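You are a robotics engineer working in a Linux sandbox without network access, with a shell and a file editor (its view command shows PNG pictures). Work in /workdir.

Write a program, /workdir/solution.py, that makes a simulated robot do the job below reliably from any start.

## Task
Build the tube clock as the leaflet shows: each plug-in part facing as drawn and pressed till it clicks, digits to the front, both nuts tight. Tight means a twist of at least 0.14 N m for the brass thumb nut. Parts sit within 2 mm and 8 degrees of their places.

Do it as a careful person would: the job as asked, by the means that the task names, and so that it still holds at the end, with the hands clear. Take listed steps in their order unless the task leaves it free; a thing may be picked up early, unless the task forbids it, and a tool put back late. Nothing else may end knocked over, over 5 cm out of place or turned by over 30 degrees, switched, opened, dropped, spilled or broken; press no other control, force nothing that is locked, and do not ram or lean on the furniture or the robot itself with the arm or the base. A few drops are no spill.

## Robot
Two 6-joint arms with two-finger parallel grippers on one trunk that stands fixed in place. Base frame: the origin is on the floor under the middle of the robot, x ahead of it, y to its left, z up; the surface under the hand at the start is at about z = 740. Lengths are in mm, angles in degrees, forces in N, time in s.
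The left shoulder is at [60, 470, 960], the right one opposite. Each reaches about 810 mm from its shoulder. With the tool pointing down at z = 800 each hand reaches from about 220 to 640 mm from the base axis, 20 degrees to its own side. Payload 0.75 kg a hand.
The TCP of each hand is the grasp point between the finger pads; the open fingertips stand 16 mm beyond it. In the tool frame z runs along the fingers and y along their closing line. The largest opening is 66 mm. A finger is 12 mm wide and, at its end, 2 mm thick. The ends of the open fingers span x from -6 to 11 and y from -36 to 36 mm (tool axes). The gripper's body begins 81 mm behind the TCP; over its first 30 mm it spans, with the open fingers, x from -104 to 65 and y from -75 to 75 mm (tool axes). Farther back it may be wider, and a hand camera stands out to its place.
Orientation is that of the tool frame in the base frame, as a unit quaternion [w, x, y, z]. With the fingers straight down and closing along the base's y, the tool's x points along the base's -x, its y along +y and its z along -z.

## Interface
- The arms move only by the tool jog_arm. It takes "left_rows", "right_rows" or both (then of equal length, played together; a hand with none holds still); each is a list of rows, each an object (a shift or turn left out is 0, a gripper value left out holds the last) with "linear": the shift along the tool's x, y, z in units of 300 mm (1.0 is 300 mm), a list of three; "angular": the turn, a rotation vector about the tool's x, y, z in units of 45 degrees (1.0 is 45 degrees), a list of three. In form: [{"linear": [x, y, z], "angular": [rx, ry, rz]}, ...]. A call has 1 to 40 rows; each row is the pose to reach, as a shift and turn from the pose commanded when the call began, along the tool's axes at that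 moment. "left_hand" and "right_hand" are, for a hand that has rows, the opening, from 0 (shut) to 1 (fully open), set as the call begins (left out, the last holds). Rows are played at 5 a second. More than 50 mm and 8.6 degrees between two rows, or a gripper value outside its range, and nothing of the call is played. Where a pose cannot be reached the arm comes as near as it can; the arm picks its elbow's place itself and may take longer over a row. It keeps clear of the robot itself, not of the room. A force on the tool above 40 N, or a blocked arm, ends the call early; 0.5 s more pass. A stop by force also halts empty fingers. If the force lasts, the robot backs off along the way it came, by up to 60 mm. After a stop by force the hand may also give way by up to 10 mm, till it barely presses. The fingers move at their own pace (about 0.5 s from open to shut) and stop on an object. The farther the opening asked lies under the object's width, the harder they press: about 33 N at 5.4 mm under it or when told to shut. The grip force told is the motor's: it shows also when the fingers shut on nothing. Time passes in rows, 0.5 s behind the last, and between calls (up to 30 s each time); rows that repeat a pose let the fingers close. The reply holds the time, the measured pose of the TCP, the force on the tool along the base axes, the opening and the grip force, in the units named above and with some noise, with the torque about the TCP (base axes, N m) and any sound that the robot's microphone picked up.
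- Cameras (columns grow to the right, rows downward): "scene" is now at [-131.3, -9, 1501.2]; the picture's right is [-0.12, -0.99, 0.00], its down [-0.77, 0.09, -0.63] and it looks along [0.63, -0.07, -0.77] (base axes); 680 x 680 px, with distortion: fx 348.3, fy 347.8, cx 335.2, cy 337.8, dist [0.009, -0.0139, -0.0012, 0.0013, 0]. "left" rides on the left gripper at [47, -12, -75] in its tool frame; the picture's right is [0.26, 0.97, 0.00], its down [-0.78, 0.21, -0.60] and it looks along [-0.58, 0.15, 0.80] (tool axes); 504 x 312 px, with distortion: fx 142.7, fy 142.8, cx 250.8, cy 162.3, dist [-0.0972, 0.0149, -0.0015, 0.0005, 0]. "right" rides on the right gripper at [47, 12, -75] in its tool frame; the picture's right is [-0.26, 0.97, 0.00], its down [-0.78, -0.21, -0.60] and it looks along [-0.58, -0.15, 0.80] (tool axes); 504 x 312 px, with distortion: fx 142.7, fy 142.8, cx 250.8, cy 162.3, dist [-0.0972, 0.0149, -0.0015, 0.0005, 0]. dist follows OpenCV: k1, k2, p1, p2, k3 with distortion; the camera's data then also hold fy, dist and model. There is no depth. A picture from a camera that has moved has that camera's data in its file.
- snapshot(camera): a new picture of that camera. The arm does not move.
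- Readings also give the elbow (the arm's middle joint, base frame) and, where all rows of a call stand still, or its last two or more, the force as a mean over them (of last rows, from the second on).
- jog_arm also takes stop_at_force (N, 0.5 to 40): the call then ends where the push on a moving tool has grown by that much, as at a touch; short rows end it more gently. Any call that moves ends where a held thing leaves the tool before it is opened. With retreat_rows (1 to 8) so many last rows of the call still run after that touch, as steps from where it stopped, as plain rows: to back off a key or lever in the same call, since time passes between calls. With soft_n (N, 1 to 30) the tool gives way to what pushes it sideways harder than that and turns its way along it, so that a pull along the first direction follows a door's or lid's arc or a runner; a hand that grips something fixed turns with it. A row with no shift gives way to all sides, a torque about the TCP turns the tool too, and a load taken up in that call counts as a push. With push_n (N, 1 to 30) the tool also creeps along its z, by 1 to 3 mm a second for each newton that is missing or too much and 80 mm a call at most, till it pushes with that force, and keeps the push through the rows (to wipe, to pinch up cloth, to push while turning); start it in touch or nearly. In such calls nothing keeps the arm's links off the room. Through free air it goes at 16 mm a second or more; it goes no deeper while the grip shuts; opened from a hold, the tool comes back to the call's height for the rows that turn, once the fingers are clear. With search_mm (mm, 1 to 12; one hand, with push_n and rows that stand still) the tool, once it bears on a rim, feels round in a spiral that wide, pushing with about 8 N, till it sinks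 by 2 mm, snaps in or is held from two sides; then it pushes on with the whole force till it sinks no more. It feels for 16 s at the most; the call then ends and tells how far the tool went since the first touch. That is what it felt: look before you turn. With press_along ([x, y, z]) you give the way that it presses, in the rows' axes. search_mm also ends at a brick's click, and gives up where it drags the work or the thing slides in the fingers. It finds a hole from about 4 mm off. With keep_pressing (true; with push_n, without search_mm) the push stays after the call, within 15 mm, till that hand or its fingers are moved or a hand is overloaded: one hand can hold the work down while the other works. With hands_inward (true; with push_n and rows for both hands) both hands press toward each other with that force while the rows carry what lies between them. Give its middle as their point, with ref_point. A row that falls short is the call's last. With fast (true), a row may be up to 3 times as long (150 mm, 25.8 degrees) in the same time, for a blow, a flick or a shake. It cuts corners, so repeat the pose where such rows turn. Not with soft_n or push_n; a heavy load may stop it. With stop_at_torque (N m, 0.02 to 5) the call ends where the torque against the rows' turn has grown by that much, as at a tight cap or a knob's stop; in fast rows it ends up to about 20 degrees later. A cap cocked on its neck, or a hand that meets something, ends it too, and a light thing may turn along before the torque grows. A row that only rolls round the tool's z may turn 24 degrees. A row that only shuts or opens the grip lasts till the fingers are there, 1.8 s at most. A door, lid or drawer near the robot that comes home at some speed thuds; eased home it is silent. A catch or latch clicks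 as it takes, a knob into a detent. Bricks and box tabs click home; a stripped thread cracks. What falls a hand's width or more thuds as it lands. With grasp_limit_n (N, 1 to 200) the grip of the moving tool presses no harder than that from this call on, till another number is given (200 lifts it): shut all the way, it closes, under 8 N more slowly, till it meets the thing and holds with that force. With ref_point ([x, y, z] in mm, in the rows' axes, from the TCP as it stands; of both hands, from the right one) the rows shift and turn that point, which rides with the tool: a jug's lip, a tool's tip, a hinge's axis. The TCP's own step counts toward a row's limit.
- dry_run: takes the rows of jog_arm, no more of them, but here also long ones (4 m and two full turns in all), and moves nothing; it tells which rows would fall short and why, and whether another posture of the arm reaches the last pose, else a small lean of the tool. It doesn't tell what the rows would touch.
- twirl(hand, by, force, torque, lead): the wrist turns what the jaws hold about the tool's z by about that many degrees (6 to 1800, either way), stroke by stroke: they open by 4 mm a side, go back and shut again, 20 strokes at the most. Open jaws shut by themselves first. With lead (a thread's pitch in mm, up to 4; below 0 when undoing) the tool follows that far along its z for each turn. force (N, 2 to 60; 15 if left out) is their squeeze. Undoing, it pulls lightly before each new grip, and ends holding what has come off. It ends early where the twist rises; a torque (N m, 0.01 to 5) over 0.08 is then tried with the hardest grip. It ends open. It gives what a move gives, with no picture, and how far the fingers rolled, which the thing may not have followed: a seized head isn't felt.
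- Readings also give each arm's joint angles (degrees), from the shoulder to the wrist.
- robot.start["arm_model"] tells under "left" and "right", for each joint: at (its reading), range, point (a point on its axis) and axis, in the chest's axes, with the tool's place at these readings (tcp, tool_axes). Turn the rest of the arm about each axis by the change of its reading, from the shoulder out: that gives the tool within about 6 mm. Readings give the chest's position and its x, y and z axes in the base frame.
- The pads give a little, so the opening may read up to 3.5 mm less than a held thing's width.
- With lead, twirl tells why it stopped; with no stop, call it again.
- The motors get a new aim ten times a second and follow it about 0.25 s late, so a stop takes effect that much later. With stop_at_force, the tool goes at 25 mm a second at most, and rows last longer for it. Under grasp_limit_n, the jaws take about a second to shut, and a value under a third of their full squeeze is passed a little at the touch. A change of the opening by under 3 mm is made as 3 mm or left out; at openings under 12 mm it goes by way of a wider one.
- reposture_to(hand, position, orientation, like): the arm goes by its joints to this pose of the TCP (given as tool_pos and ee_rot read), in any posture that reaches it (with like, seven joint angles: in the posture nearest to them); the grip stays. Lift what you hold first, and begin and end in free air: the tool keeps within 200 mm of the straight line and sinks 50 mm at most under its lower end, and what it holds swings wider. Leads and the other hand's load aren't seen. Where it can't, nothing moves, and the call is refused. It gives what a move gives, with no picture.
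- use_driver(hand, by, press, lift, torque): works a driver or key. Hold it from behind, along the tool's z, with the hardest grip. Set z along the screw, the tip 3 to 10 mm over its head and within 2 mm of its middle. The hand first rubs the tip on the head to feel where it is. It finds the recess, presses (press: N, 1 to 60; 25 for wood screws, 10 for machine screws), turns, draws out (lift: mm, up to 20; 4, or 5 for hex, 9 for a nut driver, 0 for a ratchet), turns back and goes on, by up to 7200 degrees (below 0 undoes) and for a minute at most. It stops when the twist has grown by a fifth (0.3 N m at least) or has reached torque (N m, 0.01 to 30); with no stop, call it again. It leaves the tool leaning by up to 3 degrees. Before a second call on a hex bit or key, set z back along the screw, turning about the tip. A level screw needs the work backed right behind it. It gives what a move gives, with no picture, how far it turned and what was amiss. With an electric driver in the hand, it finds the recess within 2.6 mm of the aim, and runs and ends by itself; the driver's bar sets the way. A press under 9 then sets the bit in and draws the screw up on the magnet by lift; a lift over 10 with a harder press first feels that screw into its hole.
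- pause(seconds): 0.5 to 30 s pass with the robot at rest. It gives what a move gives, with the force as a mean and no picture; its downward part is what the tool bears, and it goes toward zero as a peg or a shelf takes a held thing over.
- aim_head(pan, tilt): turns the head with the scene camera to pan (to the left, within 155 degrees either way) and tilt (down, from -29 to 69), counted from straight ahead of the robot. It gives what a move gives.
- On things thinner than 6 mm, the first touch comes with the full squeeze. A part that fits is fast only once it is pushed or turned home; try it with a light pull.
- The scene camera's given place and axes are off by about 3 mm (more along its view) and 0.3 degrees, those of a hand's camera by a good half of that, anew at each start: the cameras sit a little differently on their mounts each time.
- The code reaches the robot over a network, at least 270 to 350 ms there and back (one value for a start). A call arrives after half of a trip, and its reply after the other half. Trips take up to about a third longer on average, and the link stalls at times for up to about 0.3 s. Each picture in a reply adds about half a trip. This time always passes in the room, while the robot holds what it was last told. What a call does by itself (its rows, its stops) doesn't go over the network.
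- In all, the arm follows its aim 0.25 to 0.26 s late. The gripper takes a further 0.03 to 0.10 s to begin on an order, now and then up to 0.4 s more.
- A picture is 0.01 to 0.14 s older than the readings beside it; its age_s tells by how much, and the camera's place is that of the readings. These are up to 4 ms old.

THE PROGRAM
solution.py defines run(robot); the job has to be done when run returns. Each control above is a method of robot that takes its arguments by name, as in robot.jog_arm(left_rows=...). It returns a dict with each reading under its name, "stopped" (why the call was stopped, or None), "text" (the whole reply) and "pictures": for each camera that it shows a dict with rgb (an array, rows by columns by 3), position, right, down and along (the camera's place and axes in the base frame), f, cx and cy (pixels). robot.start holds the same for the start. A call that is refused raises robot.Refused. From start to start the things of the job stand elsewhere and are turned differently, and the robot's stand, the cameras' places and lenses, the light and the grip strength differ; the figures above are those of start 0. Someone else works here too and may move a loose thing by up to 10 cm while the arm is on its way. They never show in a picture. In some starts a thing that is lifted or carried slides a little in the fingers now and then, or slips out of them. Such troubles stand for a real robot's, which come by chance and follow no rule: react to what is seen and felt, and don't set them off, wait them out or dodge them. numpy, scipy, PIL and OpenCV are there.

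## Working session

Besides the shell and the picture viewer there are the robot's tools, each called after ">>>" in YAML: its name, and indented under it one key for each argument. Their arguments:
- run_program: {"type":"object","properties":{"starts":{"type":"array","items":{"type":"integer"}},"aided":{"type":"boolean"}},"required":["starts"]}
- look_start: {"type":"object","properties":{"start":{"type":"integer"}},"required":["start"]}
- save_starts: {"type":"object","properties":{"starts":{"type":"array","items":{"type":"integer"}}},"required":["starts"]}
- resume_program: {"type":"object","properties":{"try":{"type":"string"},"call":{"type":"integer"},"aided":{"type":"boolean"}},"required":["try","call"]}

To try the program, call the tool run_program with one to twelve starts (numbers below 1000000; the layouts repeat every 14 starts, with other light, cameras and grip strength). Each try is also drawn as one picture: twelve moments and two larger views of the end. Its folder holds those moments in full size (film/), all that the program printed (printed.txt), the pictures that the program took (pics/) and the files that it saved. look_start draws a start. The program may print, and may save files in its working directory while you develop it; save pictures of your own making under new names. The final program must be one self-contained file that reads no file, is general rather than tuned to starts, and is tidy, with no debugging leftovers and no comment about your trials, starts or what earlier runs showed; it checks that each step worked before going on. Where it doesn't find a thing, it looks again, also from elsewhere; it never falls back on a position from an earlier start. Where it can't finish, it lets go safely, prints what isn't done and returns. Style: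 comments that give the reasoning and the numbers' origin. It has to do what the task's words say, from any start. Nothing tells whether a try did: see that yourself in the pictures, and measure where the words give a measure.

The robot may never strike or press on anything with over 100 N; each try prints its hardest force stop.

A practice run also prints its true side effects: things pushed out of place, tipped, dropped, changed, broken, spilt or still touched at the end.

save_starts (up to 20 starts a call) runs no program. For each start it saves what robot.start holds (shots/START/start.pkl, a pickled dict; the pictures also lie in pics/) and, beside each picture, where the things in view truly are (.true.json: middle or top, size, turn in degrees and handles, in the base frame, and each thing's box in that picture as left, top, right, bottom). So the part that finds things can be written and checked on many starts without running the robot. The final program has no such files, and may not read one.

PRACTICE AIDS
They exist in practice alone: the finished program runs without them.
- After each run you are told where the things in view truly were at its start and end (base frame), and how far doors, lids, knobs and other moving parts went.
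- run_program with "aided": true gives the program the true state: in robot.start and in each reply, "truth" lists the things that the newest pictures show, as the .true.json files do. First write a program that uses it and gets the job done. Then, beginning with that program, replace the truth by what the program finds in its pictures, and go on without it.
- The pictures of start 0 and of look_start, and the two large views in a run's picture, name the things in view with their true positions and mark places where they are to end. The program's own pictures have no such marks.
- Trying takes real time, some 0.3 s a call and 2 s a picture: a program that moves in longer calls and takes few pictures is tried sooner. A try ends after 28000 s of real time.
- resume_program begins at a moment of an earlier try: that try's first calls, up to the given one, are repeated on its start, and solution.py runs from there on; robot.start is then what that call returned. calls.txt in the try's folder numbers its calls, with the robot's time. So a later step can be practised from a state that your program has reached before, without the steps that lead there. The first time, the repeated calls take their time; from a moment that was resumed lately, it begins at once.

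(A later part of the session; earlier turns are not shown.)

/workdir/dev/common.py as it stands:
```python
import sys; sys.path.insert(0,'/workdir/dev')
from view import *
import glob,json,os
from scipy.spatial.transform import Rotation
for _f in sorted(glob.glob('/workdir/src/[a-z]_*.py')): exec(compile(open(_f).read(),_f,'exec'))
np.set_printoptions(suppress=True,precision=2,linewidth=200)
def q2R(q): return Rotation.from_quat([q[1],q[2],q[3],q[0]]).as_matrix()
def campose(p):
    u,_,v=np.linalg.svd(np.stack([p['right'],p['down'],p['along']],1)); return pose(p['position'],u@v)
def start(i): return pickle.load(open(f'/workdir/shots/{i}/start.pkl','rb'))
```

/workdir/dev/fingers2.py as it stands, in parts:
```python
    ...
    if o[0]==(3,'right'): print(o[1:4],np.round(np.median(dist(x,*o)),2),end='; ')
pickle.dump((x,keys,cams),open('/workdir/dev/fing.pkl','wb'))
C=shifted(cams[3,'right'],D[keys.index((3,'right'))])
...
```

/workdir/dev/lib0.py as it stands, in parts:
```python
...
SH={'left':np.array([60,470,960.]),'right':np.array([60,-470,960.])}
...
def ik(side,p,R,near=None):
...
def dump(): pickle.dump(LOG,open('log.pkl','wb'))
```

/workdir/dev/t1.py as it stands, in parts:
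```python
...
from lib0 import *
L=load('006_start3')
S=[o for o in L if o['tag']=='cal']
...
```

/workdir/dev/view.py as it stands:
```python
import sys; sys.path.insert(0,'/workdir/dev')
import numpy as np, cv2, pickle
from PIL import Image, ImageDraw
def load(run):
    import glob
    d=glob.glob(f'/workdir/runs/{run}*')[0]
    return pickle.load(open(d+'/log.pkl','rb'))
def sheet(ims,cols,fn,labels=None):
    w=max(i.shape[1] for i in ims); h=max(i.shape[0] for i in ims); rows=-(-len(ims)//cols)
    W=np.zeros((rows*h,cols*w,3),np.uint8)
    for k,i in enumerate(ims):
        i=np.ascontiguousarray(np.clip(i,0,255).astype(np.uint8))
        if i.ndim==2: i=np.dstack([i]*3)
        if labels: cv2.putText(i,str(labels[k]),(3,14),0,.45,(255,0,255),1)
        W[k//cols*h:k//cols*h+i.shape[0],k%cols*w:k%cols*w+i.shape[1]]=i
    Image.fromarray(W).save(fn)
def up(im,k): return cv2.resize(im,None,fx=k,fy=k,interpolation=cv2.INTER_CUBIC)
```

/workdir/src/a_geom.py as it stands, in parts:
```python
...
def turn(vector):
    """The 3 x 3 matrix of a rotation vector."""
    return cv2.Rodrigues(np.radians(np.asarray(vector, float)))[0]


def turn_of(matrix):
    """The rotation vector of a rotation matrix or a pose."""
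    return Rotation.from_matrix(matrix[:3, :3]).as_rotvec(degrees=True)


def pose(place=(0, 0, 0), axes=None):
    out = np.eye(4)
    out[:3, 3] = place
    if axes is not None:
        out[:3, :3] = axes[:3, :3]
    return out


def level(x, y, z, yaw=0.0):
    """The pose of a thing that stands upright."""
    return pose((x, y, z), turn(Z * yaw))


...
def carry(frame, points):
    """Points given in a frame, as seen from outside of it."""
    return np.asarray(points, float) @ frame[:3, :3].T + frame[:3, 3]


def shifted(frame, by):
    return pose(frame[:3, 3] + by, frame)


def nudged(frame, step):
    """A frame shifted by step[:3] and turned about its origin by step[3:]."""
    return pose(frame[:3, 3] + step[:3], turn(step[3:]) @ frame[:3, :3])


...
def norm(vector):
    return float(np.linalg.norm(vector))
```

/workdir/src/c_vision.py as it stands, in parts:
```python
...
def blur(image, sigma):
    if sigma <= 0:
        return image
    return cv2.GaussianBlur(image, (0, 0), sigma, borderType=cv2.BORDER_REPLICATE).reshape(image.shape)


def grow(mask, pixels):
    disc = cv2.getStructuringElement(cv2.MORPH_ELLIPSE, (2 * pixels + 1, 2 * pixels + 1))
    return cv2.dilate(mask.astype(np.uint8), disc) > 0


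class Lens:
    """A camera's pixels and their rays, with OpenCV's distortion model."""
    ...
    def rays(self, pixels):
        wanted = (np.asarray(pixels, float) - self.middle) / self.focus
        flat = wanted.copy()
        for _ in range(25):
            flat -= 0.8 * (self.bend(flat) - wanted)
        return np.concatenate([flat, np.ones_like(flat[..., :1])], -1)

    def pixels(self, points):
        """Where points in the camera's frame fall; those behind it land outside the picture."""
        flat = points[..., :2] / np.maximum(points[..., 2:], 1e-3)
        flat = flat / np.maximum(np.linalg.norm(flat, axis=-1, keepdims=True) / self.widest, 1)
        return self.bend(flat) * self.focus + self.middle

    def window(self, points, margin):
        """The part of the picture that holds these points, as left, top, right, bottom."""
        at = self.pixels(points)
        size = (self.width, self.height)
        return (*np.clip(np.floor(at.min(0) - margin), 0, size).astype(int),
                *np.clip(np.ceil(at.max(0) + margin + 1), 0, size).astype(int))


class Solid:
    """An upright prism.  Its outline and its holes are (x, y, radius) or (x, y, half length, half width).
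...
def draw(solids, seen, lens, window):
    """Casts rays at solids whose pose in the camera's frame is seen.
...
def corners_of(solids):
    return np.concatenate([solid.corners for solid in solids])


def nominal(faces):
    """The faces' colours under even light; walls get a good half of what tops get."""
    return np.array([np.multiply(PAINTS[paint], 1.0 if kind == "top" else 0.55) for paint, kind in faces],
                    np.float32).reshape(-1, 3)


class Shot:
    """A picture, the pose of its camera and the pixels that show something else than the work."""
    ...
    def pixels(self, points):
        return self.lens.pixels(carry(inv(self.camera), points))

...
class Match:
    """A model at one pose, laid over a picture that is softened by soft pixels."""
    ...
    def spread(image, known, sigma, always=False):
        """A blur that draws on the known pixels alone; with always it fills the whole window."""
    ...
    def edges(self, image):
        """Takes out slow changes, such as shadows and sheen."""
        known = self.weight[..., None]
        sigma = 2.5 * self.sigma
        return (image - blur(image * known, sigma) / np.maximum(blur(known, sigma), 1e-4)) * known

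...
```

View /workdir/v/a.png

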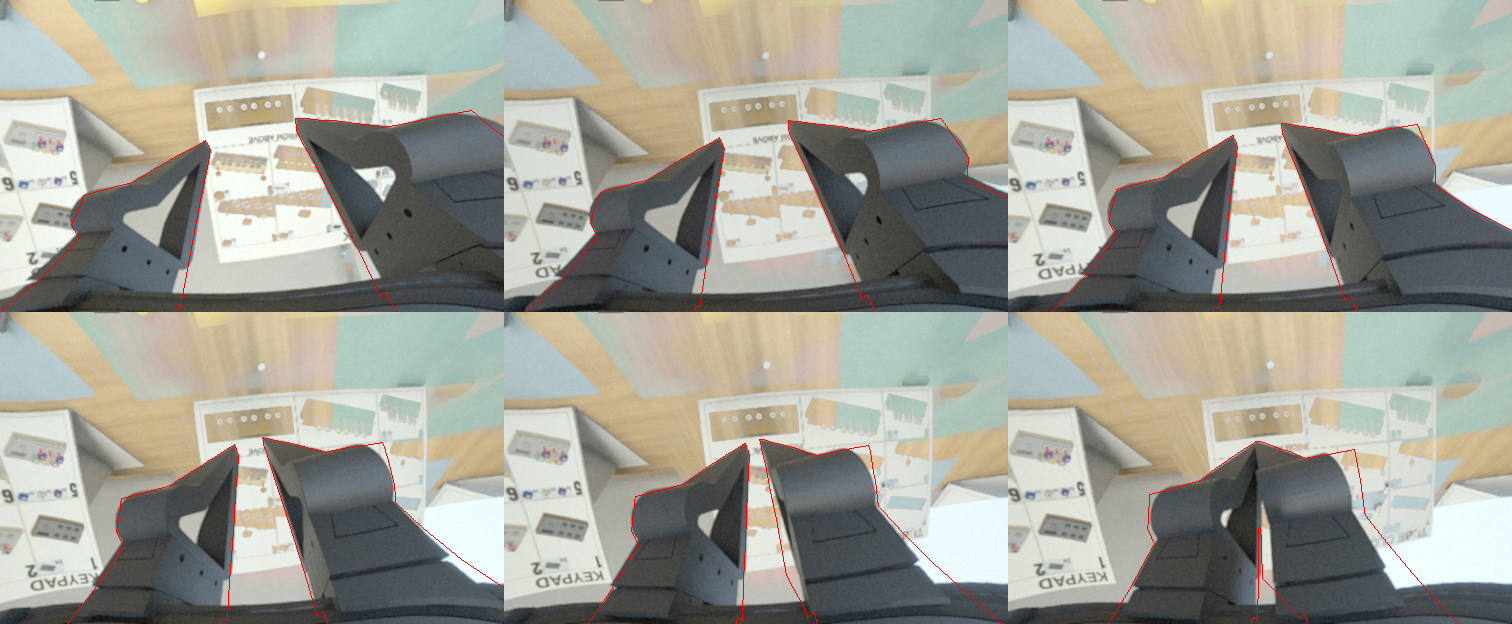

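```bash
cd /workdir; cat > src/b_models.py <<'EOF'

PAINTS = {
    "walnut": (105, 72, 55), "board": (58, 82, 62), "ring": (235, 230, 220), "ring wall": (150, 160, 150),
    "black": (38, 38, 40), "red": (165, 55, 45), "blue": (50, 80, 165), "yellow": (235, 200, 50),
    "silver": (205, 205, 205), "brass": (185, 145, 50), "gold": (205, 165, 70), "pads": (85, 100, 62),
    "hole": (15, 15, 15), "beech": (215, 180, 130), "navy": (30, 35, 80), "white": (235, 235, 235),
}

FINGER = [np.array(points, float) for points in (
    [(0, 0, 17), (9, 0.4, 18), (9.1, 2.5, 16), (16.4, 18, -20), (13, 3, -26), (22, 25, -44),
     (20, 5.5, -69), (-25, 35, -55), (-28, 8.5, -71)],
    [(20, 11.5, -33), (24, 8, -42), (22, 9, -56), (14, 33, -33), (26, 33, -44), (22.5, 28, -56),
     (-20, 10, -60), (-18, 34, -71)],
    [(-2, 30, -52), (17, 29, -52), (14, 12, -85), (14, 34, -87), (-30, 12, -85), (-30, 45, -85),
     (-27, 10, -55)])]
FINGER_EDGES = [np.array([(-3.2, 0.84, 10), (-14.0, 3.78, -20)]), np.array([(9.94, 4.24, 12), (13.97, 12.92, -8)])]
EOF
cat > src/d_look.py <<'EOF'

def finger_points(points, opening, sign):
    return (points + (0, opening / 2, 0)) * (1, sign, 1)


def finger_mask(lens, mount, opening):
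    """The pixels of a hand's picture that its own fingers and body fill."""
    mask = np.zeros((lens.height, lens.width), np.uint8)
    steps = np.linspace(0, 1, 6, endpoint=False)[:, None]
    for piece in FINGER:
        for sign in (1, -1):
            points = carry(inv(mount), finger_points(piece, opening, sign))
            points[:, 2] = np.maximum(points[:, 2], 2)
            flat = (points[:, :2] / points[:, 2:]).astype(np.float32)
            hull = points[cv2.convexHull(flat, returnPoints=False)[:, 0]][:, None]
            rim = (hull * (1 - steps) + np.roll(hull, -1, 0) * steps).reshape(-1, 3)
            cv2.fillPoly(mask, [np.round(lens.pixels(rim) * 8).astype(np.int32)], 1, shift=3)
    mask[int(0.86 * lens.height):] = 1
    return grow(mask, 2)


def slide(shot, solids, frame, reach, soft=1.0):
    """Slides the model's drawing over the picture by up to reach pixels.

    Gives the best correlation and the pose moved across the line of sight to match.
    """
    seen = inv(shot.camera) @ frame
    left, top, right, bottom = window = shot.lens.window(carry(seen, corners_of(solids)), 3)
    if min(right - left, bottom - top) < 6:
        return 0.0, frame
    label, _, faces = draw(solids, seen, shot.lens, window)
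    inside = (label > 0).mean(0, dtype=np.float32) * ~shot.hidden[top:bottom, left:right]
    if inside.sum() < 8:
        return 0.0, frame
    drawn = blur(np.vstack([PAINTS["beech"], nominal(faces)]).astype(np.float32)[label].mean(0), soft + LENS_BLUR)
    drawn = (drawn - Match.spread(drawn, inside, 4 + soft)) * inside[..., None]
    image = Match.spread(shot.image, (~shot.hidden).astype(np.float32), soft + 0.1)
    image = (image - Match.spread(image, (~shot.hidden).astype(np.float32), 4 + soft)) * ~shot.hidden[..., None]
    image = np.pad(image, ((reach, reach), (reach, reach), (0, 0)))[top:bottom + 2 * reach, left:right + 2 * reach]
    energy = cv2.matchTemplate((image ** 2).sum(-1), inside.astype(np.float32), cv2.TM_CCORR)
    scores = cv2.matchTemplate(image, drawn.astype(np.float32), cv2.TM_CCORR) / np.sqrt(
        (energy + 20 * inside.sum()) * (drawn ** 2).sum() + 1e-6)
    row, column = np.unravel_index(scores.argmax(), scores.shape)
    rows, columns = np.nonzero(inside)
    middle = np.array([left + columns.mean(), top + rows.mean()])
    before, after = shot.lens.rays([middle, middle + (column - reach, row - reach)])
    before, after = before / norm(before), after / norm(after)
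    swing = pose(axes=turn(np.degrees(np.cross(before, after))))
    return float(scores.max()), shot.camera @ swing @ seen

EOF
cat > dev/basefit.py <<'EOF'
from common import *
P0=dict(wood=11.,pcb=12.,px=107,py=32,r1=13.5,r2=47,r3=74,ry=-14,ro=12.6,ri=9.2,rh=20,sy=18,cx=-54,rx=0,bx=42,zx=72,sh=15,
 cl=18.5,cw=8.5,rl=15.5,rw=9.5,bl=10.5,bw=9.5,zr=6.5,wall=2.,dot=-69,dr=3,yx=-6.5,yl=6.5,yw=6.5,sx=39.5,sr=6,stx=100,sty=4.5,str=2.5,pad=5.5,wl=110,ww=35,rb=19)
def base_model(p):
    g=lambda k:p[k]; z=p['pcb']; w=p['wall']; sy=p['sy']
    M=[Solid((0,0,p['wl'],p['ww']),0,p['wood'],'walnut'),Solid((0,0,p['px'],p['py']),p['wood'],z,'board')]
    for x in ('r1','r2','r3'):
        for s in (1,-1):
            M.append(Solid((s*p[x],p['ry'],p['ro']),p['rb'],p['rh'],'ring','ring',[(s*p[x],p['ry'],p['ri'])]))
            M.append(Solid((s*p[x],p['ry'],p['ro']),z,p['rb'],'ring wall','ring wall',[(s*p[x],p['ry'],p['ri'])]))
            M.append(Solid((s*p[x],p['ry'],p['pad']+.8),z,z+.1,'pads',holes=[(s*p[x],p['ry'],p['pad']-.8)]))
    for x,l,ww,c in (('cx','cl','cw','black'),('rx','rl','rw','red'),('bx','bl','bw','blue')):
        M.append(Solid((p[x],sy,p[l]+w,p[ww]+w),z,p['sh'],c,holes=[(p[x],sy,p[l],p[ww])]))
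    M.append(Solid((p['zx'],sy,p['zr']+w),z,p['sh'],'black',holes=[(p['zx'],sy,p['zr'])]))
    M+=[Solid((p['dot'],sy,p['dr']),z,z+.1,'white'),Solid((p['yx'],sy,p['yl'],p['yw']),z,z+.1,'yellow'),Solid((p['sx'],sy,p['sr']),z,z+.1,'silver')]
    M+=[Solid((s*p['stx'],p['sty'],p['str']),z,49,'brass') for s in (1,-1)]
    return M
def calviews():
    L=load('006_start3'); S=[o for o in L if o['tag']=='cal']
    x,keys,cams=pickle.load(open('/workdir/dev/fing.pkl','rb')); D=x[9:].reshape(-1,3)
    V=[]; lens=Lens(list(S[0]['pics'].values())[0])
    for o in S:
        side=o['arm'][0]; p=o['pics'][side]; d=D[keys.index((3,side))]; mount=shifted(cams[3,side],d)
        tool=campose(p)@inv(cams[3,side])
        V.append((side,tool,mount,o['read'],Shot(p['rgb'],lens,tool@mount,finger_mask(lens,mount,66))))
    return V
if __name__=='__main__':
    V=calviews(); M=base_model(P0); B=level(342,34,740,-97); out=[]; ims=[]
    for i,(side,tool,mount,rd,sh) in enumerate(V):
        t=time.time()
        s,F=slide(sh,M,B,30,1.5); m=fit(sh,M,F,[10,10,10,5,5,5],(3,1.5,.7,0),rounds=5)
        out.append(m.frame)
        e=B@inv(m.frame)@tool
        print(i,side,round(s,2),round(m.score,2),round(m.shown,2),gap(e,tool),np.sqrt(np.diag(np.linalg.inv(m.sure))),round(time.time()-t,2))
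        if i in (0,4,34,37):
            ims+=[up(m.image,3),up(m.drawn,3)]
    pickle.dump(out,open('basefit.pkl','wb')); sheet(ims,2,'/workdir/v/a.png')
EOF
cd dev; time python3 basefit.py | awk 'NR%3==0'
```

```text
2 left 0.57 0.7 0.89 [ 5.27 -3.36  0.66  4.26 -1.41 -1.94] [0.06 0.09 0.11 0.06 0.13 0.03] 0.47
5 left 0.25 0.51 1.0 [ 1.34 -1.29 -3.12  2.67 -2.94 -1.72] [0.02 0.03 0.05 0.03 0.06 0.01] 0.58
8 left 0.65 0.42 0.91 [ 1.31 -3.56 -9.47  3.36 -1.28 -0.6 ] [0.02 0.04 0.06 0.03 0.07 0.01] 0.59
11 left 0.62 0.57 0.73 [-0.26 -3.19 -4.38  2.23 -1.64 -2.06] [0.05 0.04 0.09 0.08 0.15 0.03] 0.48
14 left 0.56 0.7 0.97 [ 0.11 -1.77 -6.59  1.74 -3.9  -1.09] [0.06 0.03 0.07 0.06 0.08 0.03] 0.3
17 left 0.5 0.66 1.0 [-2.48 -0.39 -6.15  1.64 -3.25 -1.96] [0.05 0.03 0.07 0.07 0.11 0.03] 0.33
20 left 0.55 0.75 1.0 [-4.01 -1.31 -6.33  1.69 -2.7  -1.9 ] [0.08 0.05 0.14 0.13 0.2  0.04] 0.26
23 left 0.35 0.68 1.0 [-1.89 -0.38 -4.22  2.69 -4.13 -1.43] [0.04 0.05 0.1  0.06 0.09 0.03] 0.62
26 left 0.63 0.75 0.99 [-0.04 -2.48  0.68  3.45 -1.84 -1.74] [0.04 0.08 0.09 0.05 0.1  0.02] 0.32
29 left 0.38 0.67 1.0 [-0.21 -0.09 -0.6   3.14 -3.13 -1.08] [0.06 0.13 0.2  0.1  0.18 0.03] 0.47
32 right 0.62 0.59 1.0 [ 0.38 -4.81  1.91 -1.29 -1.29  1.76] [0.04 0.04 0.05 0.03 0.07 0.02] 0.58
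35 right 0.6 0.63 0.79 [-0.74  0.17 -0.95  0.47  0.67  3.35] [0.04 0.02 0.05 0.05 0.12 0.02] 0.32
38 right 0.52 0.63 0.92 [-1.37 -0.29 -0.84  0.71 -0.29  3.54] [0.04 0.02 0.04 0.04 0.1  0.02] 0.3
41 right 0.57 0.67 0.82 [-0.79 -0.06 -1.17  0.56  0.7   3.3 ] [0.06 0.03 0.06 0.05 0.16 0.02] 0.34
44 right 0.57 0.55 1.0 [-2.84 -3.49 -2.45  0.23  0.12  3.13] [0.03 0.02 0.05 0.05 0.1  0.02] 0.5
47 right 0.56 0.72 0.84 [ 2.78 -4.09 -4.35  0.8   3.51  3.4 ] [0.06 0.04 0.07 0.06 0.14 0.02] 0.44
50 right 0.67 0.72 1.0 [-0.87 -1.94  1.93 -1.17 -1.2   2.32] [0.06 0.06 0.13 0.08 0.14 0.02] 0.39
53 right 0.58 0.81 0.74 [4.38 0.77 0.38 0.28 3.36 3.49] [0.06 0.12 0.15 0.08 0.16 0.03] 0.34
56 right 0.59 0.79 0.87 [ 5.89 -5.67 -4.43 -0.17  2.44  2.69] [0.1  0.21 0.28 0.13 0.25 0.05] 0.13
59 right 0.52 0.69 1.0 [-2.65 -2.47 -1.36  0.99  1.98  3.76] [0.06 0.04 0.12 0.1  0.2  0.02] 0.28
real	0m27.084s
user	0m50.265s
sys	0m0.773s
```

View /workdir/v/a.png

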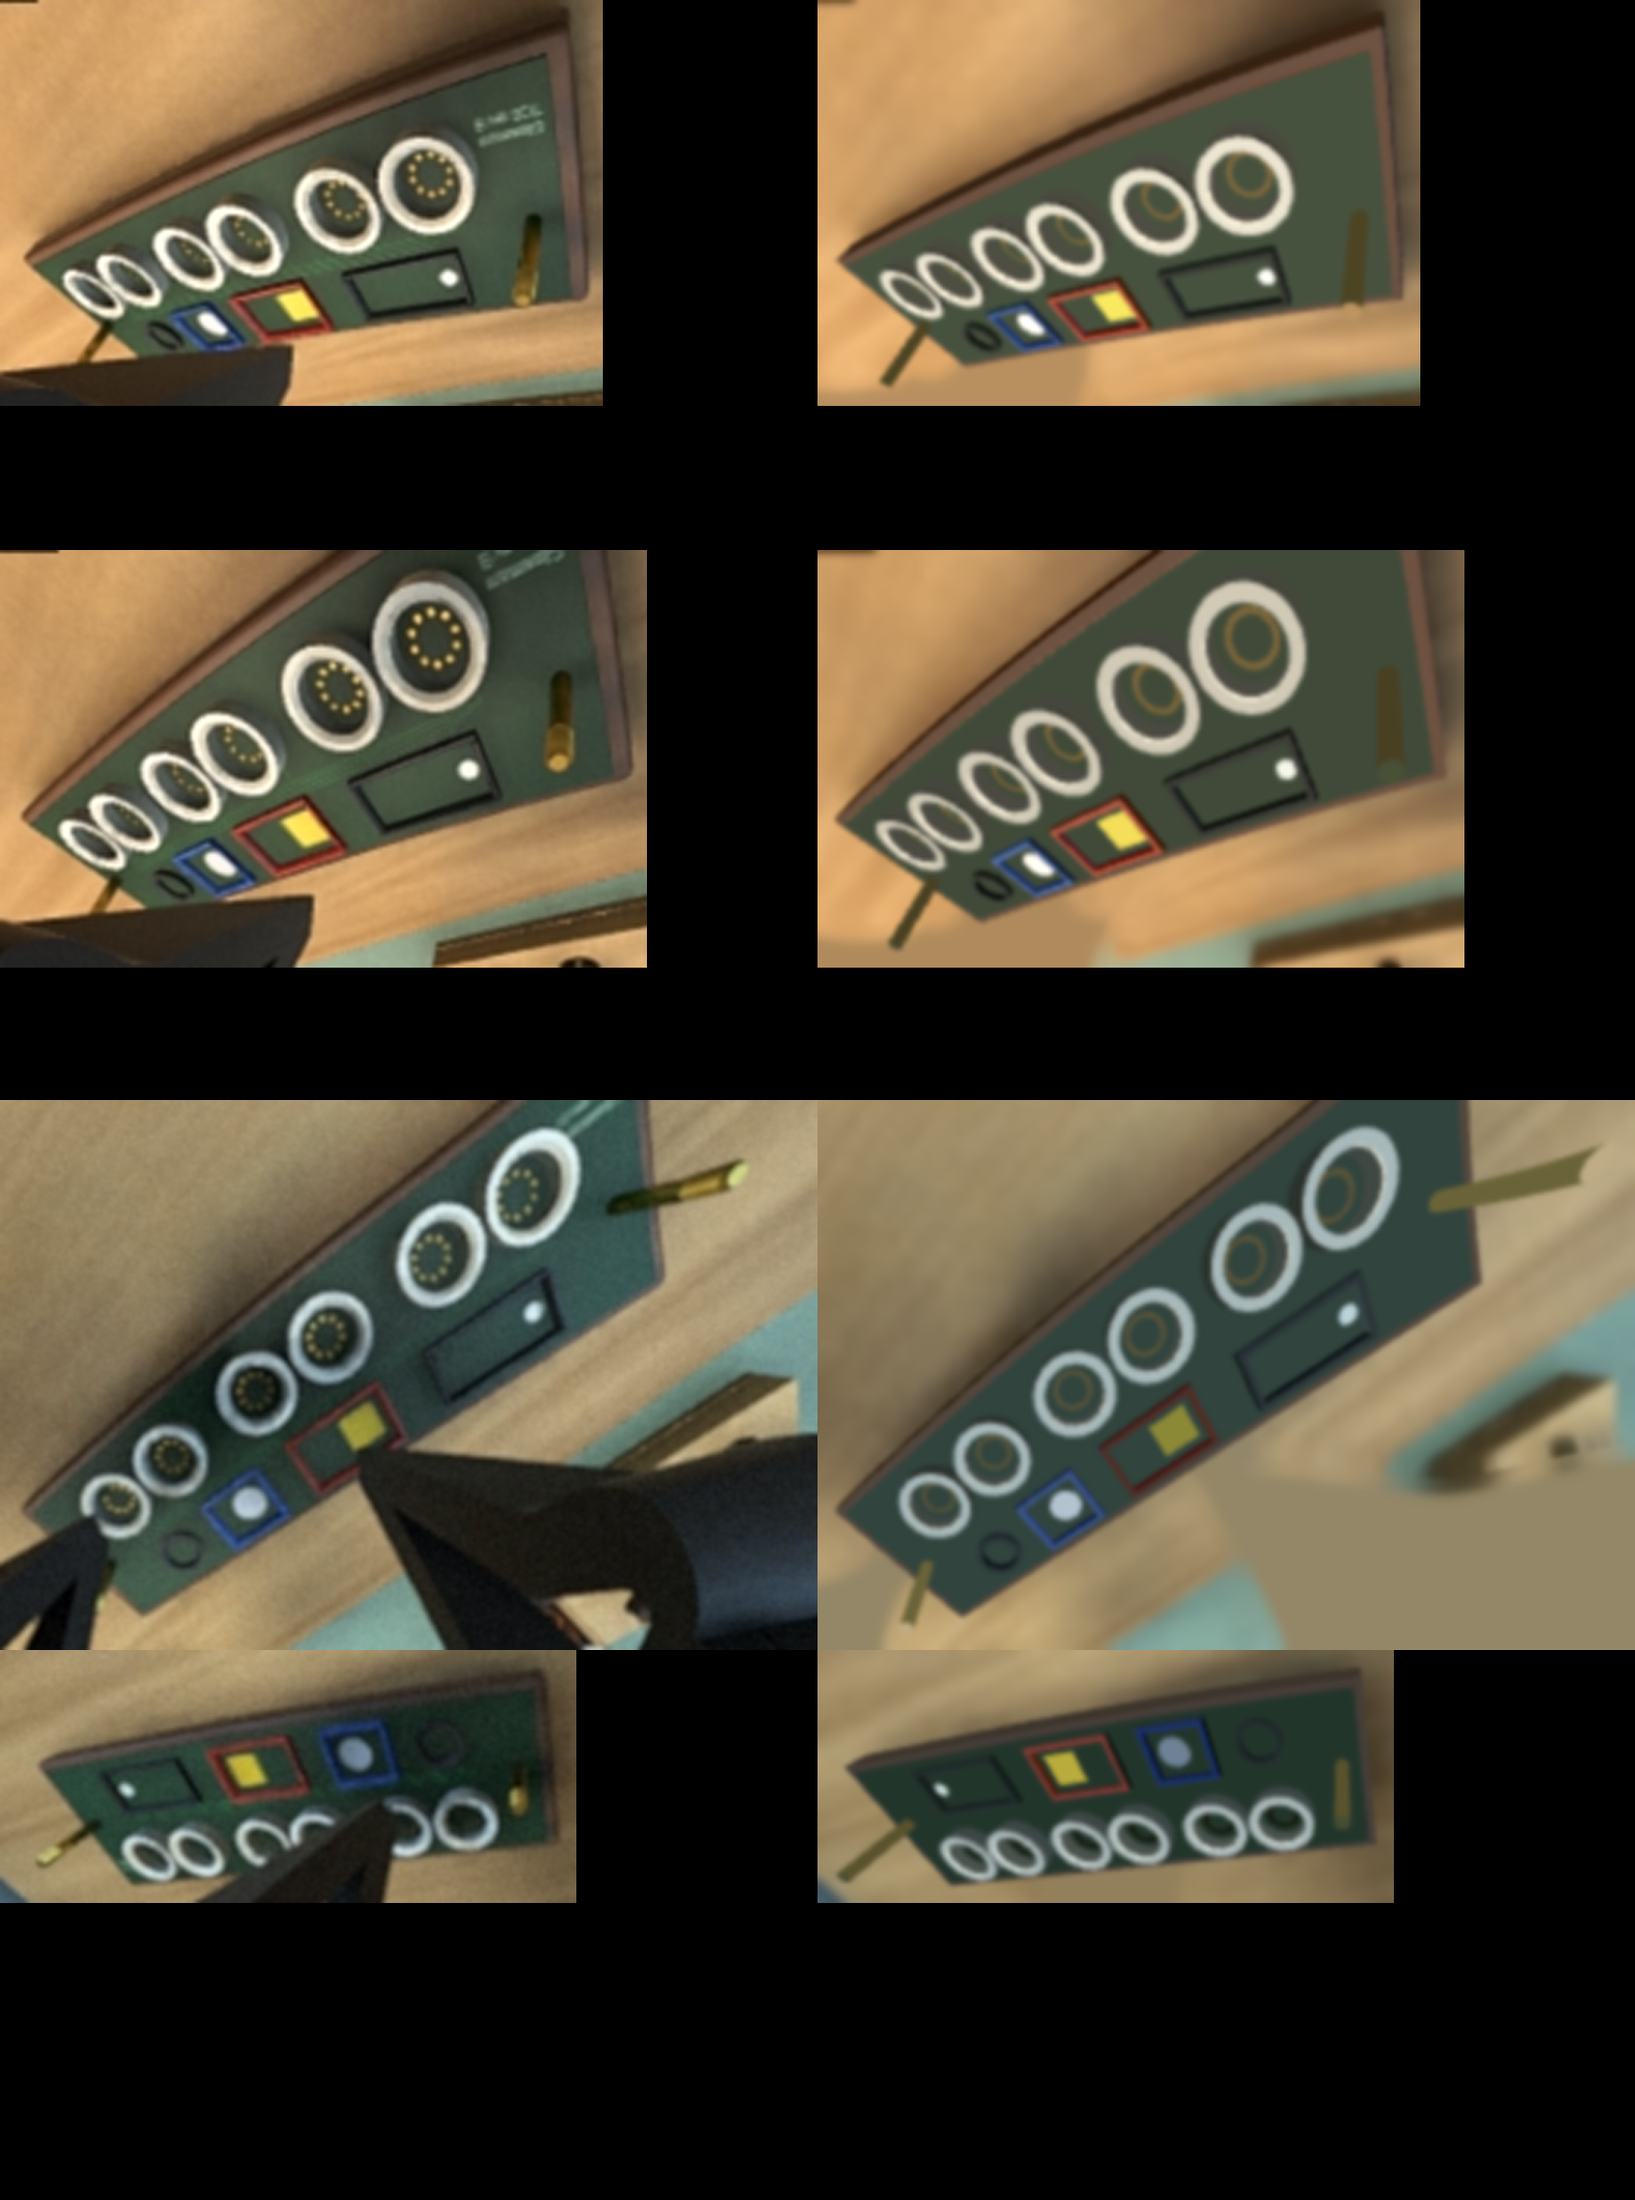

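```bash
cd /workdir; cat > dev/shape.py <<'EOF'
from common import *
def optimise(build,P,free,views,poses,iters=3,doubt=(10,10,10,5,5,5),h=.25,sig=2.0,priors=None,verbose=True):
    P=dict(P); P0=dict(P); poses=list(poses); priors=priors or list(poses); pull=np.diag(1/np.square(np.array(doubt,float)))
    for it in range(iters):
        n=len(free); H=np.eye(n)/sig**2; g=np.array([P0[k]-P[k] for k in free])/sig**2; keep=[]; sc=[]
        Ms=[(build({**P,k:P[k]+h}),build({**P,k:P[k]-h})) for k in free]; M=build(P)
        for sh,F,pr in zip(views,poses,priors):
            m=Match(sh,M,F); used=m.weight>0; sc.append(m.score)
            def dr(M,F): return m.edges(Match(sh,M,F,window=m.window).drawn)[used].ravel()
            J=[(dr(a,F)-dr(b,F))/(2*h) for a,b in Ms]
            for k in range(6):
                st=np.zeros(6); st[k]=h*(1 if k<3 else 60/np.ptp(corners_of(M),axis=0).max())
                J.append((dr(M,nudged(F,st))-dr(M,nudged(F,-st)))/(2*st[k]))
            J=np.array(J).T; size=blur((m.error**2).sum(-1),1.)[used]/3
            w=np.repeat(1/(max(np.median(size),2)+.25*size),3)/8
            A=(J*w[:,None]).T@J; b=(J*w[:,None]).T@m.error[used].ravel()
            A[n:,n:]+=pull; b[n:]-=pull@gap(F,pr)
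            Ai=np.linalg.inv(A[n:,n:]); H+=A[:n,:n]-A[:n,n:]@Ai@A[n:,:n]; g+=b[:n]-A[:n,n:]@Ai@b[n:]; keep.append((Ai,A[n:,:n],b[n:]))
        d=np.clip(np.linalg.solve(H,g),-1,1)
        for k,v in zip(free,d): P[k]+=v
        poses=[nudged(F,Ai@(b-B@d)) for F,(Ai,B,b) in zip(poses,keep)]
        if verbose: print('score',round(np.mean(sc),3),'step',abs(d).max().round(2),flush=True)
    sd=np.sqrt(np.diag(np.linalg.inv(H)))
    print({k:round(float(P[k]),2) for k in free}); print('sd>0.1',{k:round(float(s),2) for k,s in zip(free,sd) if s>.1})
    return P,poses
EOF
cat > dev/basefit2.py <<'EOF'
from basefit import *
from shape import optimise
P0.update(ro2=11.,rc=18.,ri=9.,ch=1.,sc=14.,wood=10.5,pz=0.1,thr=38.)
def base_model(p):
    z=p['pcb']; w=p['wall']; sy=p['sy']
    M=[Solid((0,0,p['wl'],p['ww']),0,p['wood'],'walnut'),Solid((0,0,p['px'],p['py']),p['wood'],z,'board')]
    for x in ('r1','r2','r3'):
        for s in (1,-1):
            c=(s*p[x],p['ry'])
            M.append(Solid((*c,p['ro']),p['rh']-.3,p['rh'],'ring','ring',[(*c,p['ro2'])]))
            M.append(Solid((*c,p['ro']),z,p['rh']-.3,'ring','ring wall',[(*c,p['ro2'])],'ring'))
            M.append(Solid((*c,p['ro2']+.1),z,p['rc'],'lead','ring wall',[(*c,p['ri'])]))
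            M.append(Solid((*c,p['pad']+.8),z,z+.1,'pads',holes=[(*c,p['pad']-.8)]))
    for x,l,ww,c in (('cx','cl','cw','black'),('rx','rl','rw','red'),('bx','bl','bw','blue')):
        M.append(Solid((p[x],sy,p[l]+w,p[ww]+w),z,p['sh'],c,holes=[(p[x],sy,p[l],p[ww])]))
    M.append(Solid((p['zx'],sy,p['zr']+w),z,p['sh'],'black',holes=[(p['zx'],sy,p['zr'])]))
    M+=[Solid((p['dot'],sy,p['dr']),z,z+.1,'white'),Solid((p['yx'],sy,p['yl'],p['yw']),z,z+.1,'yellow'),Solid((p['sx'],sy,p['sr']),z,z+.1,'silver')]
    M+=[Solid((s*p['stx'],p['sty'],p['str']),z,p['thr'],'brass') for s in (1,-1)]
    M+=[Solid((s*p['stx'],p['sty'],p['str']),p['thr'],p['top'],'gold') for s in (1,-1)]
    return M
PAINTS['lead']=(220,215,205); P0['top']=49.; P0['rc']=18.5
if __name__=='__main__':
    V=calviews(); F=pickle.load(open('basefit.pkl','rb')); idx=[0,1,2,3,4,5,6,7,9,12,30,31,32,34,35,36,37,40,42]
    free=[k for k in P0 if k not in ('wl','pcb','rb','ch','sc','pz')]
    P,F=optimise(base_model,P0,free,[V[i][4] for i in idx],[F[i] for i in idx],iters=4)
    pickle.dump(P,open('baseP.pkl','wb'))
EOF
cd dev; time OMP_NUM_THREADS=1 OPENBLAS_NUM_THREADS=1 python3 basefit2.py
```

```text
score 0.631 step 1.0
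score 0.766 step 0.64
score 0.812 step 0.34
score 0.827 step 0.29
{'wood': 10.17, 'px': 105.94, 'py': 32.03, 'r1': 13.06, 'r2': 48.24, 'r3': 74.53, 'ry': -14.27, 'ro': 12.02, 'ri': 8.68, 'rh': 19.62, 'sy': 17.36, 'cx': -55.18, 'rx': -1.47, 'bx': 40.81, 'zx': 70.68, 'sh': 15.63, 'cl': 18.81, 'cw': 8.47, 'rl': 15.73, 'rw': 9.76, 'bl': 10.73, 'bw': 9.7, 'zr': 6.76, 'wall': 1.69, 'dot': -69.49, 'dr': 2.81, 'yx': -8.6, 'yl': 6.22, 'yw': 6.33, 'sx': 38.22, 'sr': 6.27, 'stx': 98.87, 'sty': 4.11, 'str': 2.15, 'pad': 4.99, 'ww': 34.76, 'ro2': 11.06, 'rc': 18.22, 'thr': 38.07, 'top': 48.88}
sd>0.1 {}
real	4m25.559s
user	4m24.159s
sys	0m1.176s
```

```bash
cd /workdir; cat > dev/kin1.py <<'EOF'
from basefit2 import *
import lib0
P=pickle.load(open('baseP.pkl','rb')); M=base_model(P)
V=calviews(); F=pickle.load(open('basefit.pkl','rb')); B=level(342,34,740,-97); out=[]
for i,(side,tool,mount,rd,sh) in enumerate(V):
    m=fit(sh,M,F[i],[20,20,20,9,9,9],(1,0),rounds=6)
    e=B@inv(m.frame)@tool; q=lib0.ik(side,tool[:3,3],tool[:3,:3]); qt=lib0.ik(side,e[:3,3],e[:3,:3])
    out.append((side,tool,mount,m.frame,m.sure,m.score))
    print(i,side,round(m.score,2),np.delete(q,2).round(0),np.delete(qt-q,2))
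pickle.dump(out,open('kin1.pkl','wb'))
EOF
cd dev; export OMP_NUM_THREADS=1 OPENBLAS_NUM_THREADS=1; python3 kin1.py | awk 'NR%2==0'
```

```text
1 left 0.93 [ 58.  16. 123.  -1.   9.  76.] [ 1.32  1.1  -0.06 -8.49 -0.59  6.11]
3 left 0.81 [  54.   20.  119.    1.   10. -115.] [ 0.89  1.03 -0.65 -1.97  0.39 -0.48]
5 left 0.81 [48. 35. 82.  0. 61. 29.] [ 1.32  0.67 -0.13 -4.   -0.52  1.55]
7 left 0.85 [61. 32. 92. -0. 40. 30.] [ 1.52  0.92 -0.08 -4.97 -0.64  2.62]
9 left 0.84 [  54.   37.   79.   -0.   63. -120.] [ 1.15  1.44 -1.66 -3.37  1.18  0.93]
11 left 0.81 [  55.   31.   91.   -0.   43. -129.] [ 1.16  1.23 -1.2  -3.41  0.87  0.9 ]
13 left 0.91 [63. 34. 87. -0. 43. 57.] [ 1.43  0.8   0.05 -4.56 -0.63  2.04]
15 left 0.84 [59. 56. 28. -0. 95. 96.] [ 1.08  5.65 -9.69 -3.33  5.57  0.54]
17 left 0.9 [ 58.  22. 100.  -0.  43. 117.] [ 1.27  0.78 -0.13 -3.81 -0.14  1.47]
19 left 0.91 [ 58.  16. 110.   0.  24. 101.] [ 1.3   0.89 -0.13 -4.5  -0.16  2.13]
21 left 0.82 [ 55.  35.  62.   0.  83. -52.] [ 1.28  0.03  1.01 -3.44 -1.28  1.34]
23 left 0.89 [51. 19. 98.  0. 63. 71.] [ 1.57  0.66 -0.12 -4.13 -0.09  1.87]
25 left 0.82 [57. 37. 59. -0. 69. 88.] [ 0.81  1.62 -1.93 -2.84  1.36  0.51]
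27 left 0.92 [ 59.  -0. 113.  -0.  52.  11.] [ 1.57  0.53  0.4  -4.15 -0.74  1.98]
29 left 0.83 [42. 17. 90.  0. 73. 48.] [ 1.35  0.41  0.05 -3.8  -0.25  1.32]
31 right 0.87 [60. 45. 66. -1. 69. 62.] [-0.42 -0.4   1.08  1.24 -1.   -4.17]
33 right 0.89 [ 61.  23. 115.  -4.  12.  47.] [-0.25 -0.47  1.23 -2.   -1.03 -0.67]
35 right 0.87 [59. 46. 64. -1. 70. 47.] [-0.5  -0.22  0.78  1.47 -0.8  -4.35]
37 right 0.83 [  55.   38.   80.   -1.   62. -122.] [-0.94 -0.58  1.78  2.72 -1.03 -5.21]
39 right 0.88 [ 55.  24. 105.  -1.  36.  72.] [-0.5  -0.65  1.28  0.92 -0.82 -3.76]
41 right 0.87 [58. 44. 65. -1. 70. 44.] [-0.52 -0.31  0.96  1.48 -0.96 -4.36]
43 right 0.86 [  56.   54.   48.   -1.   77. -121.] [-1.09 -1.3   3.22  3.04 -2.06 -5.02]
45 right 0.83 [ 56.  23. 108.  -2.  19. -19.] [-0.6  -0.62  1.01  2.26 -0.18 -4.86]
47 right 0.83 [ 56.  43.  65.  -1.  58. -90.] [-1.11 -0.18  0.97  3.28 -0.33 -5.7 ]
49 right 0.83 [ 62.  56.  30.  -1.  95. -88.] [-0.21 -3.13  6.39  1.51 -3.86 -4.18]
51 right 0.91 [47. 38. 60. -0. 82. 32.] [-0.85 -0.4   1.09  2.02 -0.89 -4.75]
53 right 0.93 [48. 30. 81. -0. 69. 17.] [-0.72 -0.4   1.25  1.98 -1.2  -4.69]
55 right 0.88 [ 59.  19. 104.  -1.  28. -12.] [-0.4  -0.68  1.1   1.55 -0.52 -4.21]
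57 right 0.9 [67. 35. 60. -1. 86.  5.] [ 0.12 -0.66  1.6   1.19 -1.44 -3.89]
59 right 0.87 [  64.   40.   54.   -1.   86. -110.] [-0.18 -1.73  3.5   1.54 -2.26 -4.08]
```

```bash
cd /workdir; cat > dev/kin2.py <<'EOF'
from common import *
import lib0
from scipy.optimize import least_squares
D=pickle.load(open('kin1.pkl','rb'))
def chain(side,q):
    s=-1 if side=='left' else 1
    ax=[];pt=[];A=np.eye(3);p=lib0.SH[side].copy()
    for k,(a,l) in enumerate(((Z*s,0*Z),(Y,np.array([60,0,300.])),(Y,Z*300),(Z*s,0*Z),(Y,0*Z),(Z*s,Z*199.8))):
        ax.append(A@a); pt.append(p.copy()); A=A@turn(a*q[k]); p=p+A@l
    return pose(p,A),np.array(ax),np.array(pt)
def feats(side,q):
    T,ax,pt=chain(side,q)
    hand=carry(T,[10,0,-110]); fore=(pt[2]+pt[3])/2; upper=(pt[1]+pt[2])/2
    masses=[(1,upper,.8),(2,fore,.8),(5,hand,.8)]
    return np.array([sum(np.cross(c-pt[j],-Z*m*9.81)@ax[j]/1000 for k,c,m in masses if k>=j) for j in range(6)])
Q=[np.delete(lib0.ik(d[0],d[1][:3,3],d[1][:3,:3]),2) for d in D]
G=[feats(d[0],q) for d,q in zip(D,Q)]
def run(name,use):
    names=['off','sag','mnt','mrot','gain','sgn','link','foot']; size=dict(off=6,sag=6,mnt=3,mrot=3,gain=6,sgn=6,link=3,foot=6); pri=dict(off=4,sag=1,mnt=3,mrot=.5,gain=.03,sgn=1,link=3,foot=2)
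    def unpack(x):
        o={};i=4
        for s in ('left','right'):
            for n in names:
                if n in use: o[s,n]=x[i:i+size[n]]*pri[n]; i+=size[n]
                else: o[s,n]=np.zeros(size[n])
        return o
    def res(x,raw=False):
        o=unpack(x); B=level(342+x[0],34+x[1],740,-97+x[2]); R=[]
        for (side,tool,mount,F,sure,sc),q,g in zip(D,Q,G):
            T=chain(side,q+o[side,'off']+o[side,'sag']*g+o[side,'gain']*(q-[55,30,80,0,50,0])+o[side,'sgn']*np.tanh(g/.02))[0]
            T=nudged(T,np.r_[o[side,'foot'][:3],0,0,0])
            T=T@pose(o[side,'mnt'],turn(o[side,'mrot']))
            cam=tool@mount; S=inv(cam)@F; S[:3,3]*=1+x[3]/100
            Fs=cam@S
            pred=tool@inv(T)@B; e=gap(pred,Fs)
            C=np.linalg.inv(sure)*4+np.diag([.1,.1,.1,.03,.03,.03])**2
            R.append(gap(B@inv(Fs)@tool,T) if raw else np.linalg.solve(np.linalg.cholesky(C),e))
        return np.array(R) if raw else np.r_[np.concatenate(R),x[4:],x[:3]/.3,x[3]]
    n=4+2*sum(size[k] for k in use); r=least_squares(res,np.zeros(n),loss='soft_l1',f_scale=2); o=unpack(r.x); R=res(r.x,True)
    print(name,'cost',round(r.cost),'base',r.x[:4],'rms',R[:30].std(0),R[30:].std(0))
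    for s in ('left','right'): print('   ',s,{k:o[s,k] for k in use})
    return R
run('off',['off']); run('off+mnt',['off','mnt','mrot']); run('+sag',['off','mnt','mrot','sag']); run('+gain',['off','mnt','mrot','sag','gain']);R=run('+sgn',['off','mnt','mrot','sag','sgn'])
print(R[::3])
EOF
cd dev; export OMP_NUM_THREADS=1 OPENBLAS_NUM_THREADS=1; time python3 kin2.py | sed 's/array//g'
```

```text
off cost 2626 base [-1.64  2.32  0.4   0.07] rms [1.49 0.84 1.   0.27 0.6  0.09] [1.77 1.16 1.04 0.18 0.64 0.1 ]
    left {'off': ([ 0.99,  0.64, -0.  , -3.19,  0.15,  1.22])}
    right {'off': ([-0.38, -0.27,  0.82,  1.75, -0.76, -4.66])}
off+mnt cost 835 base [-0.83  2.5   0.38 -0.69] rms [1.55 0.69 1.   0.26 0.49 0.08] [1.35 0.43 0.93 0.2  0.56 0.1 ]
    left {'off': ([ 0.9 ,  1.04, -0.4 , -3.04,  0.32,  1.02]), 'mnt': ([-0.19,  0.54, -0.47]), 'mrot': ([-0.12, -0.33, -0.02])}
    right {'off': ([-0.42,  0.09,  0.69,  1.85, -0.82, -4.72]), 'mnt': ([-1.81,  0.96, -1.14]), 'mrot': ([-0.02, -0.19, -0.06])}
+sag cost 681 base [ 0.32  2.22  0.34 -0.73] rms [1.48 0.69 0.92 0.28 0.49 0.08] [1.32 0.4  0.9  0.2  0.56 0.1 ]
    left {'off': ([ 0.83,  1.17, -0.66, -3.07,  0.29,  0.94]), 'mnt': ([-0.13,  0.48,  0.86]), 'mrot': ([-0.13, -0.3 , -0.01]), 'sag': ([-0.  , -0.03,  0.05,  0.47,  0.56,  0.34])}
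    right {'off': ([-0.54,  0.28,  0.48,  1.84, -0.81, -4.78]), 'mnt': ([-1.76,  0.94, -0.8 ]), 'mrot': ([-0.05, -0.17, -0.06]), 'sag': ([-0.  , -0.02,  0.04,  0.44,  0.16, -0.98])}
+gain cost 618 base [ 0.54  2.46  0.37 -0.25] rms [1.46 0.6  0.93 0.27 0.49 0.08] [1.31 0.35 0.89 0.2  0.57 0.08]
    left {'off': ([ 0.78,  0.71, -0.54, -3.07,  0.25,  0.92]), 'mnt': ([0.21, 0.42, 0.81]), 'mrot': ([-0.13, -0.27, -0.01]), 'sag': ([0.  , 0.02, 0.01, 0.89, 1.15, 0.42]), 'gain': ([ 0.  ,  0.  ,  0.01, -0.04,  0.01,  0.  ])}
    right {'off': ([-0.57, -0.23,  0.56,  1.84, -0.8 , -4.82]), 'mnt': ([-1.55,  0.99, -0.8 ]), 'mrot': ([-0.04, -0.14, -0.06]), 'sag': ([-0.  ,  0.03,  0.  ,  0.55,  0.5 , -2.24]), 'gain': ([ 0.  ,  0.  ,  0.01,  0.01,  0.01, -0.  ])}
+sgn cost 676 base [ 0.29  2.13  0.33 -0.71] rms [1.48 0.7  0.91 0.28 0.49 0.08] [1.31 0.41 0.9  0.19 0.56 0.09]
    left {'off': ([ 0.84,  1.1 , -0.62, -3.06,  0.28,  0.94]), 'mnt': ([-0.11,  0.48,  0.89]), 'mrot': ([-0.13, -0.31, -0.01]), 'sag': ([ 0.  , -0.03,  0.05,  0.02,  0.55,  0.08]), 'sgn': ([-0.  ,  0.07, -0.04,  0.03,  0.  ,  0.01])}
    right {'off': ([-0.54,  0.17,  0.51,  1.85, -0.8 , -4.77]), 'mnt': ([-1.7 ,  0.94, -0.51]), 'mrot': ([-0.04, -0.16, -0.06]), 'sag': ([-0.  , -0.02,  0.03, -0.44,  0.19,  0.06]), 'sgn': ([ 0.  ,  0.01,  0.03,  0.08,  0.01, -0.07])}
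[[-0.82  0.25  0.67  0.1  -0.61  0.08]
 [-0.55  0.42  0.03  0.01 -0.38 -0.01]
 [ 0.88 -0.71  0.27  0.34  0.25 -0.16]
 [-0.05 -0.72  0.72  0.51 -0.44 -0.11]
 [-0.7  -0.03 -0.37 -0.1  -0.63 -0.03]
 [ 0.71 -0.64 -1.61  0.53  0.42  0.01]
 [-1.16  0.54  0.31 -0.21 -0.42  0.07]
 [-2.74  0.77 -0.63 -0.24 -0.83  0.15]
 [-0.44  1.17 -0.84 -0.32 -0.29 -0.1 ]
 [-2.18  0.18 -1.6  -0.16 -0.68  0.08]
 [-0.41  0.2   0.04 -0.13 -0.44 -0.03]
 [-0.18  0.13 -0.41 -0.05 -0.36 -0.03]
 [ 0.61 -0.01 -1.02  0.23  0.78 -0.08]
 [-0.52 -0.26  0.57 -0.14 -0.23 -0.02]
 [-1.1  -0.12  0.88 -0.03 -0.83  0.03]
 [ 0.55 -0.52  0.77 -0.19  0.37 -0.04]
 [-3.4  -0.27 -0.76  0.11 -0.99 -0.01]
 [ 0.07 -0.32 -0.51  0.11  0.25 -0.09]
 [-0.8   0.33  1.51 -0.25 -0.16 -0.12]
 [-2.49  0.22 -1.14 -0.08 -0.73  0.1 ]]
real	1m9.070s
user	1m8.969s
sys	0m0.056s
```

```bash
cd /workdir; cat > dev/kin3.py <<'EOF'
from common import *
from scipy.optimize import least_squares
L=[o for r in ('006_start3','004','005') for o in load(r) if 'left_tool_pos' in o]
def fk(side,q,c):
    s=-1 if side=='left' else 1
    A=turn(Z*s*q[0])@turn(Y*q[1]); e=np.array([60,-s*470,960+c[0]])+A@[60+c[1],0,300+c[2]]
    A=A@turn(Y*q[3]); p=e+A@[0,0,300+c[3]]
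    A=A@turn(Z*s*q[4])@turn(Y*q[5])@turn(Z*s*q[6]); return p+A@[c[5],c[6],199.8+c[4]],A,e
def res(c): 
    R=[]
    for o in L[::2]:
        for side in ('left','right'):
            p,A,e=fk(side,o[side+'_joint angles'],c); R.append(np.r_[p-o[side+'_tool_pos'],e-o[side+'_elbow'],turn_of(A@q2R(o[side+'_ee_rot']).T)])
    return np.array(R)
r=least_squares(lambda c:res(c).ravel(),np.zeros(7)); print(r.x,res(r.x).std(0),res(r.x).mean(0)); print(res(r.x*0).std(0),res(r.x*0).mean(0))
S=[o for o in load('005')][3:40]
for k in ('left_tool_pos','left_joint angles','left_elbow','left_ee_rot','left_wrist_force','left_torque'): print(k,np.std([o[k] for o in S],0)*10)
EOF
cd dev; python3 kin3.py
```

```text
[ 0.03 -0.43 -0.04  0.   -0.11 -0.1   0.03] [0.26 0.2  0.26 0.32 0.31 0.33 0.06 0.07 0.06] [ 0.   -0.02  0.   -0.03  0.03 -0.    0.    0.05 -0.  ]
[0.26 0.31 0.32 0.32 0.39 0.43 0.06 0.07 0.06] [ 0.22 -0.06 -0.14  0.25  0.02 -0.04  0.    0.05 -0.  ]
left_tool_pos [2.4  2.29 3.1 ]
left_joint angles [0.62 1.4  0.   0.89 0.48 0.43 0.  ]
left_elbow [6.98 3.53 0.94]
left_ee_rot [0.01 0.   0.   0.  ]
left_wrist_force [9.31 6.18 5.26]
left_torque [0.3  0.31 0.18]
```

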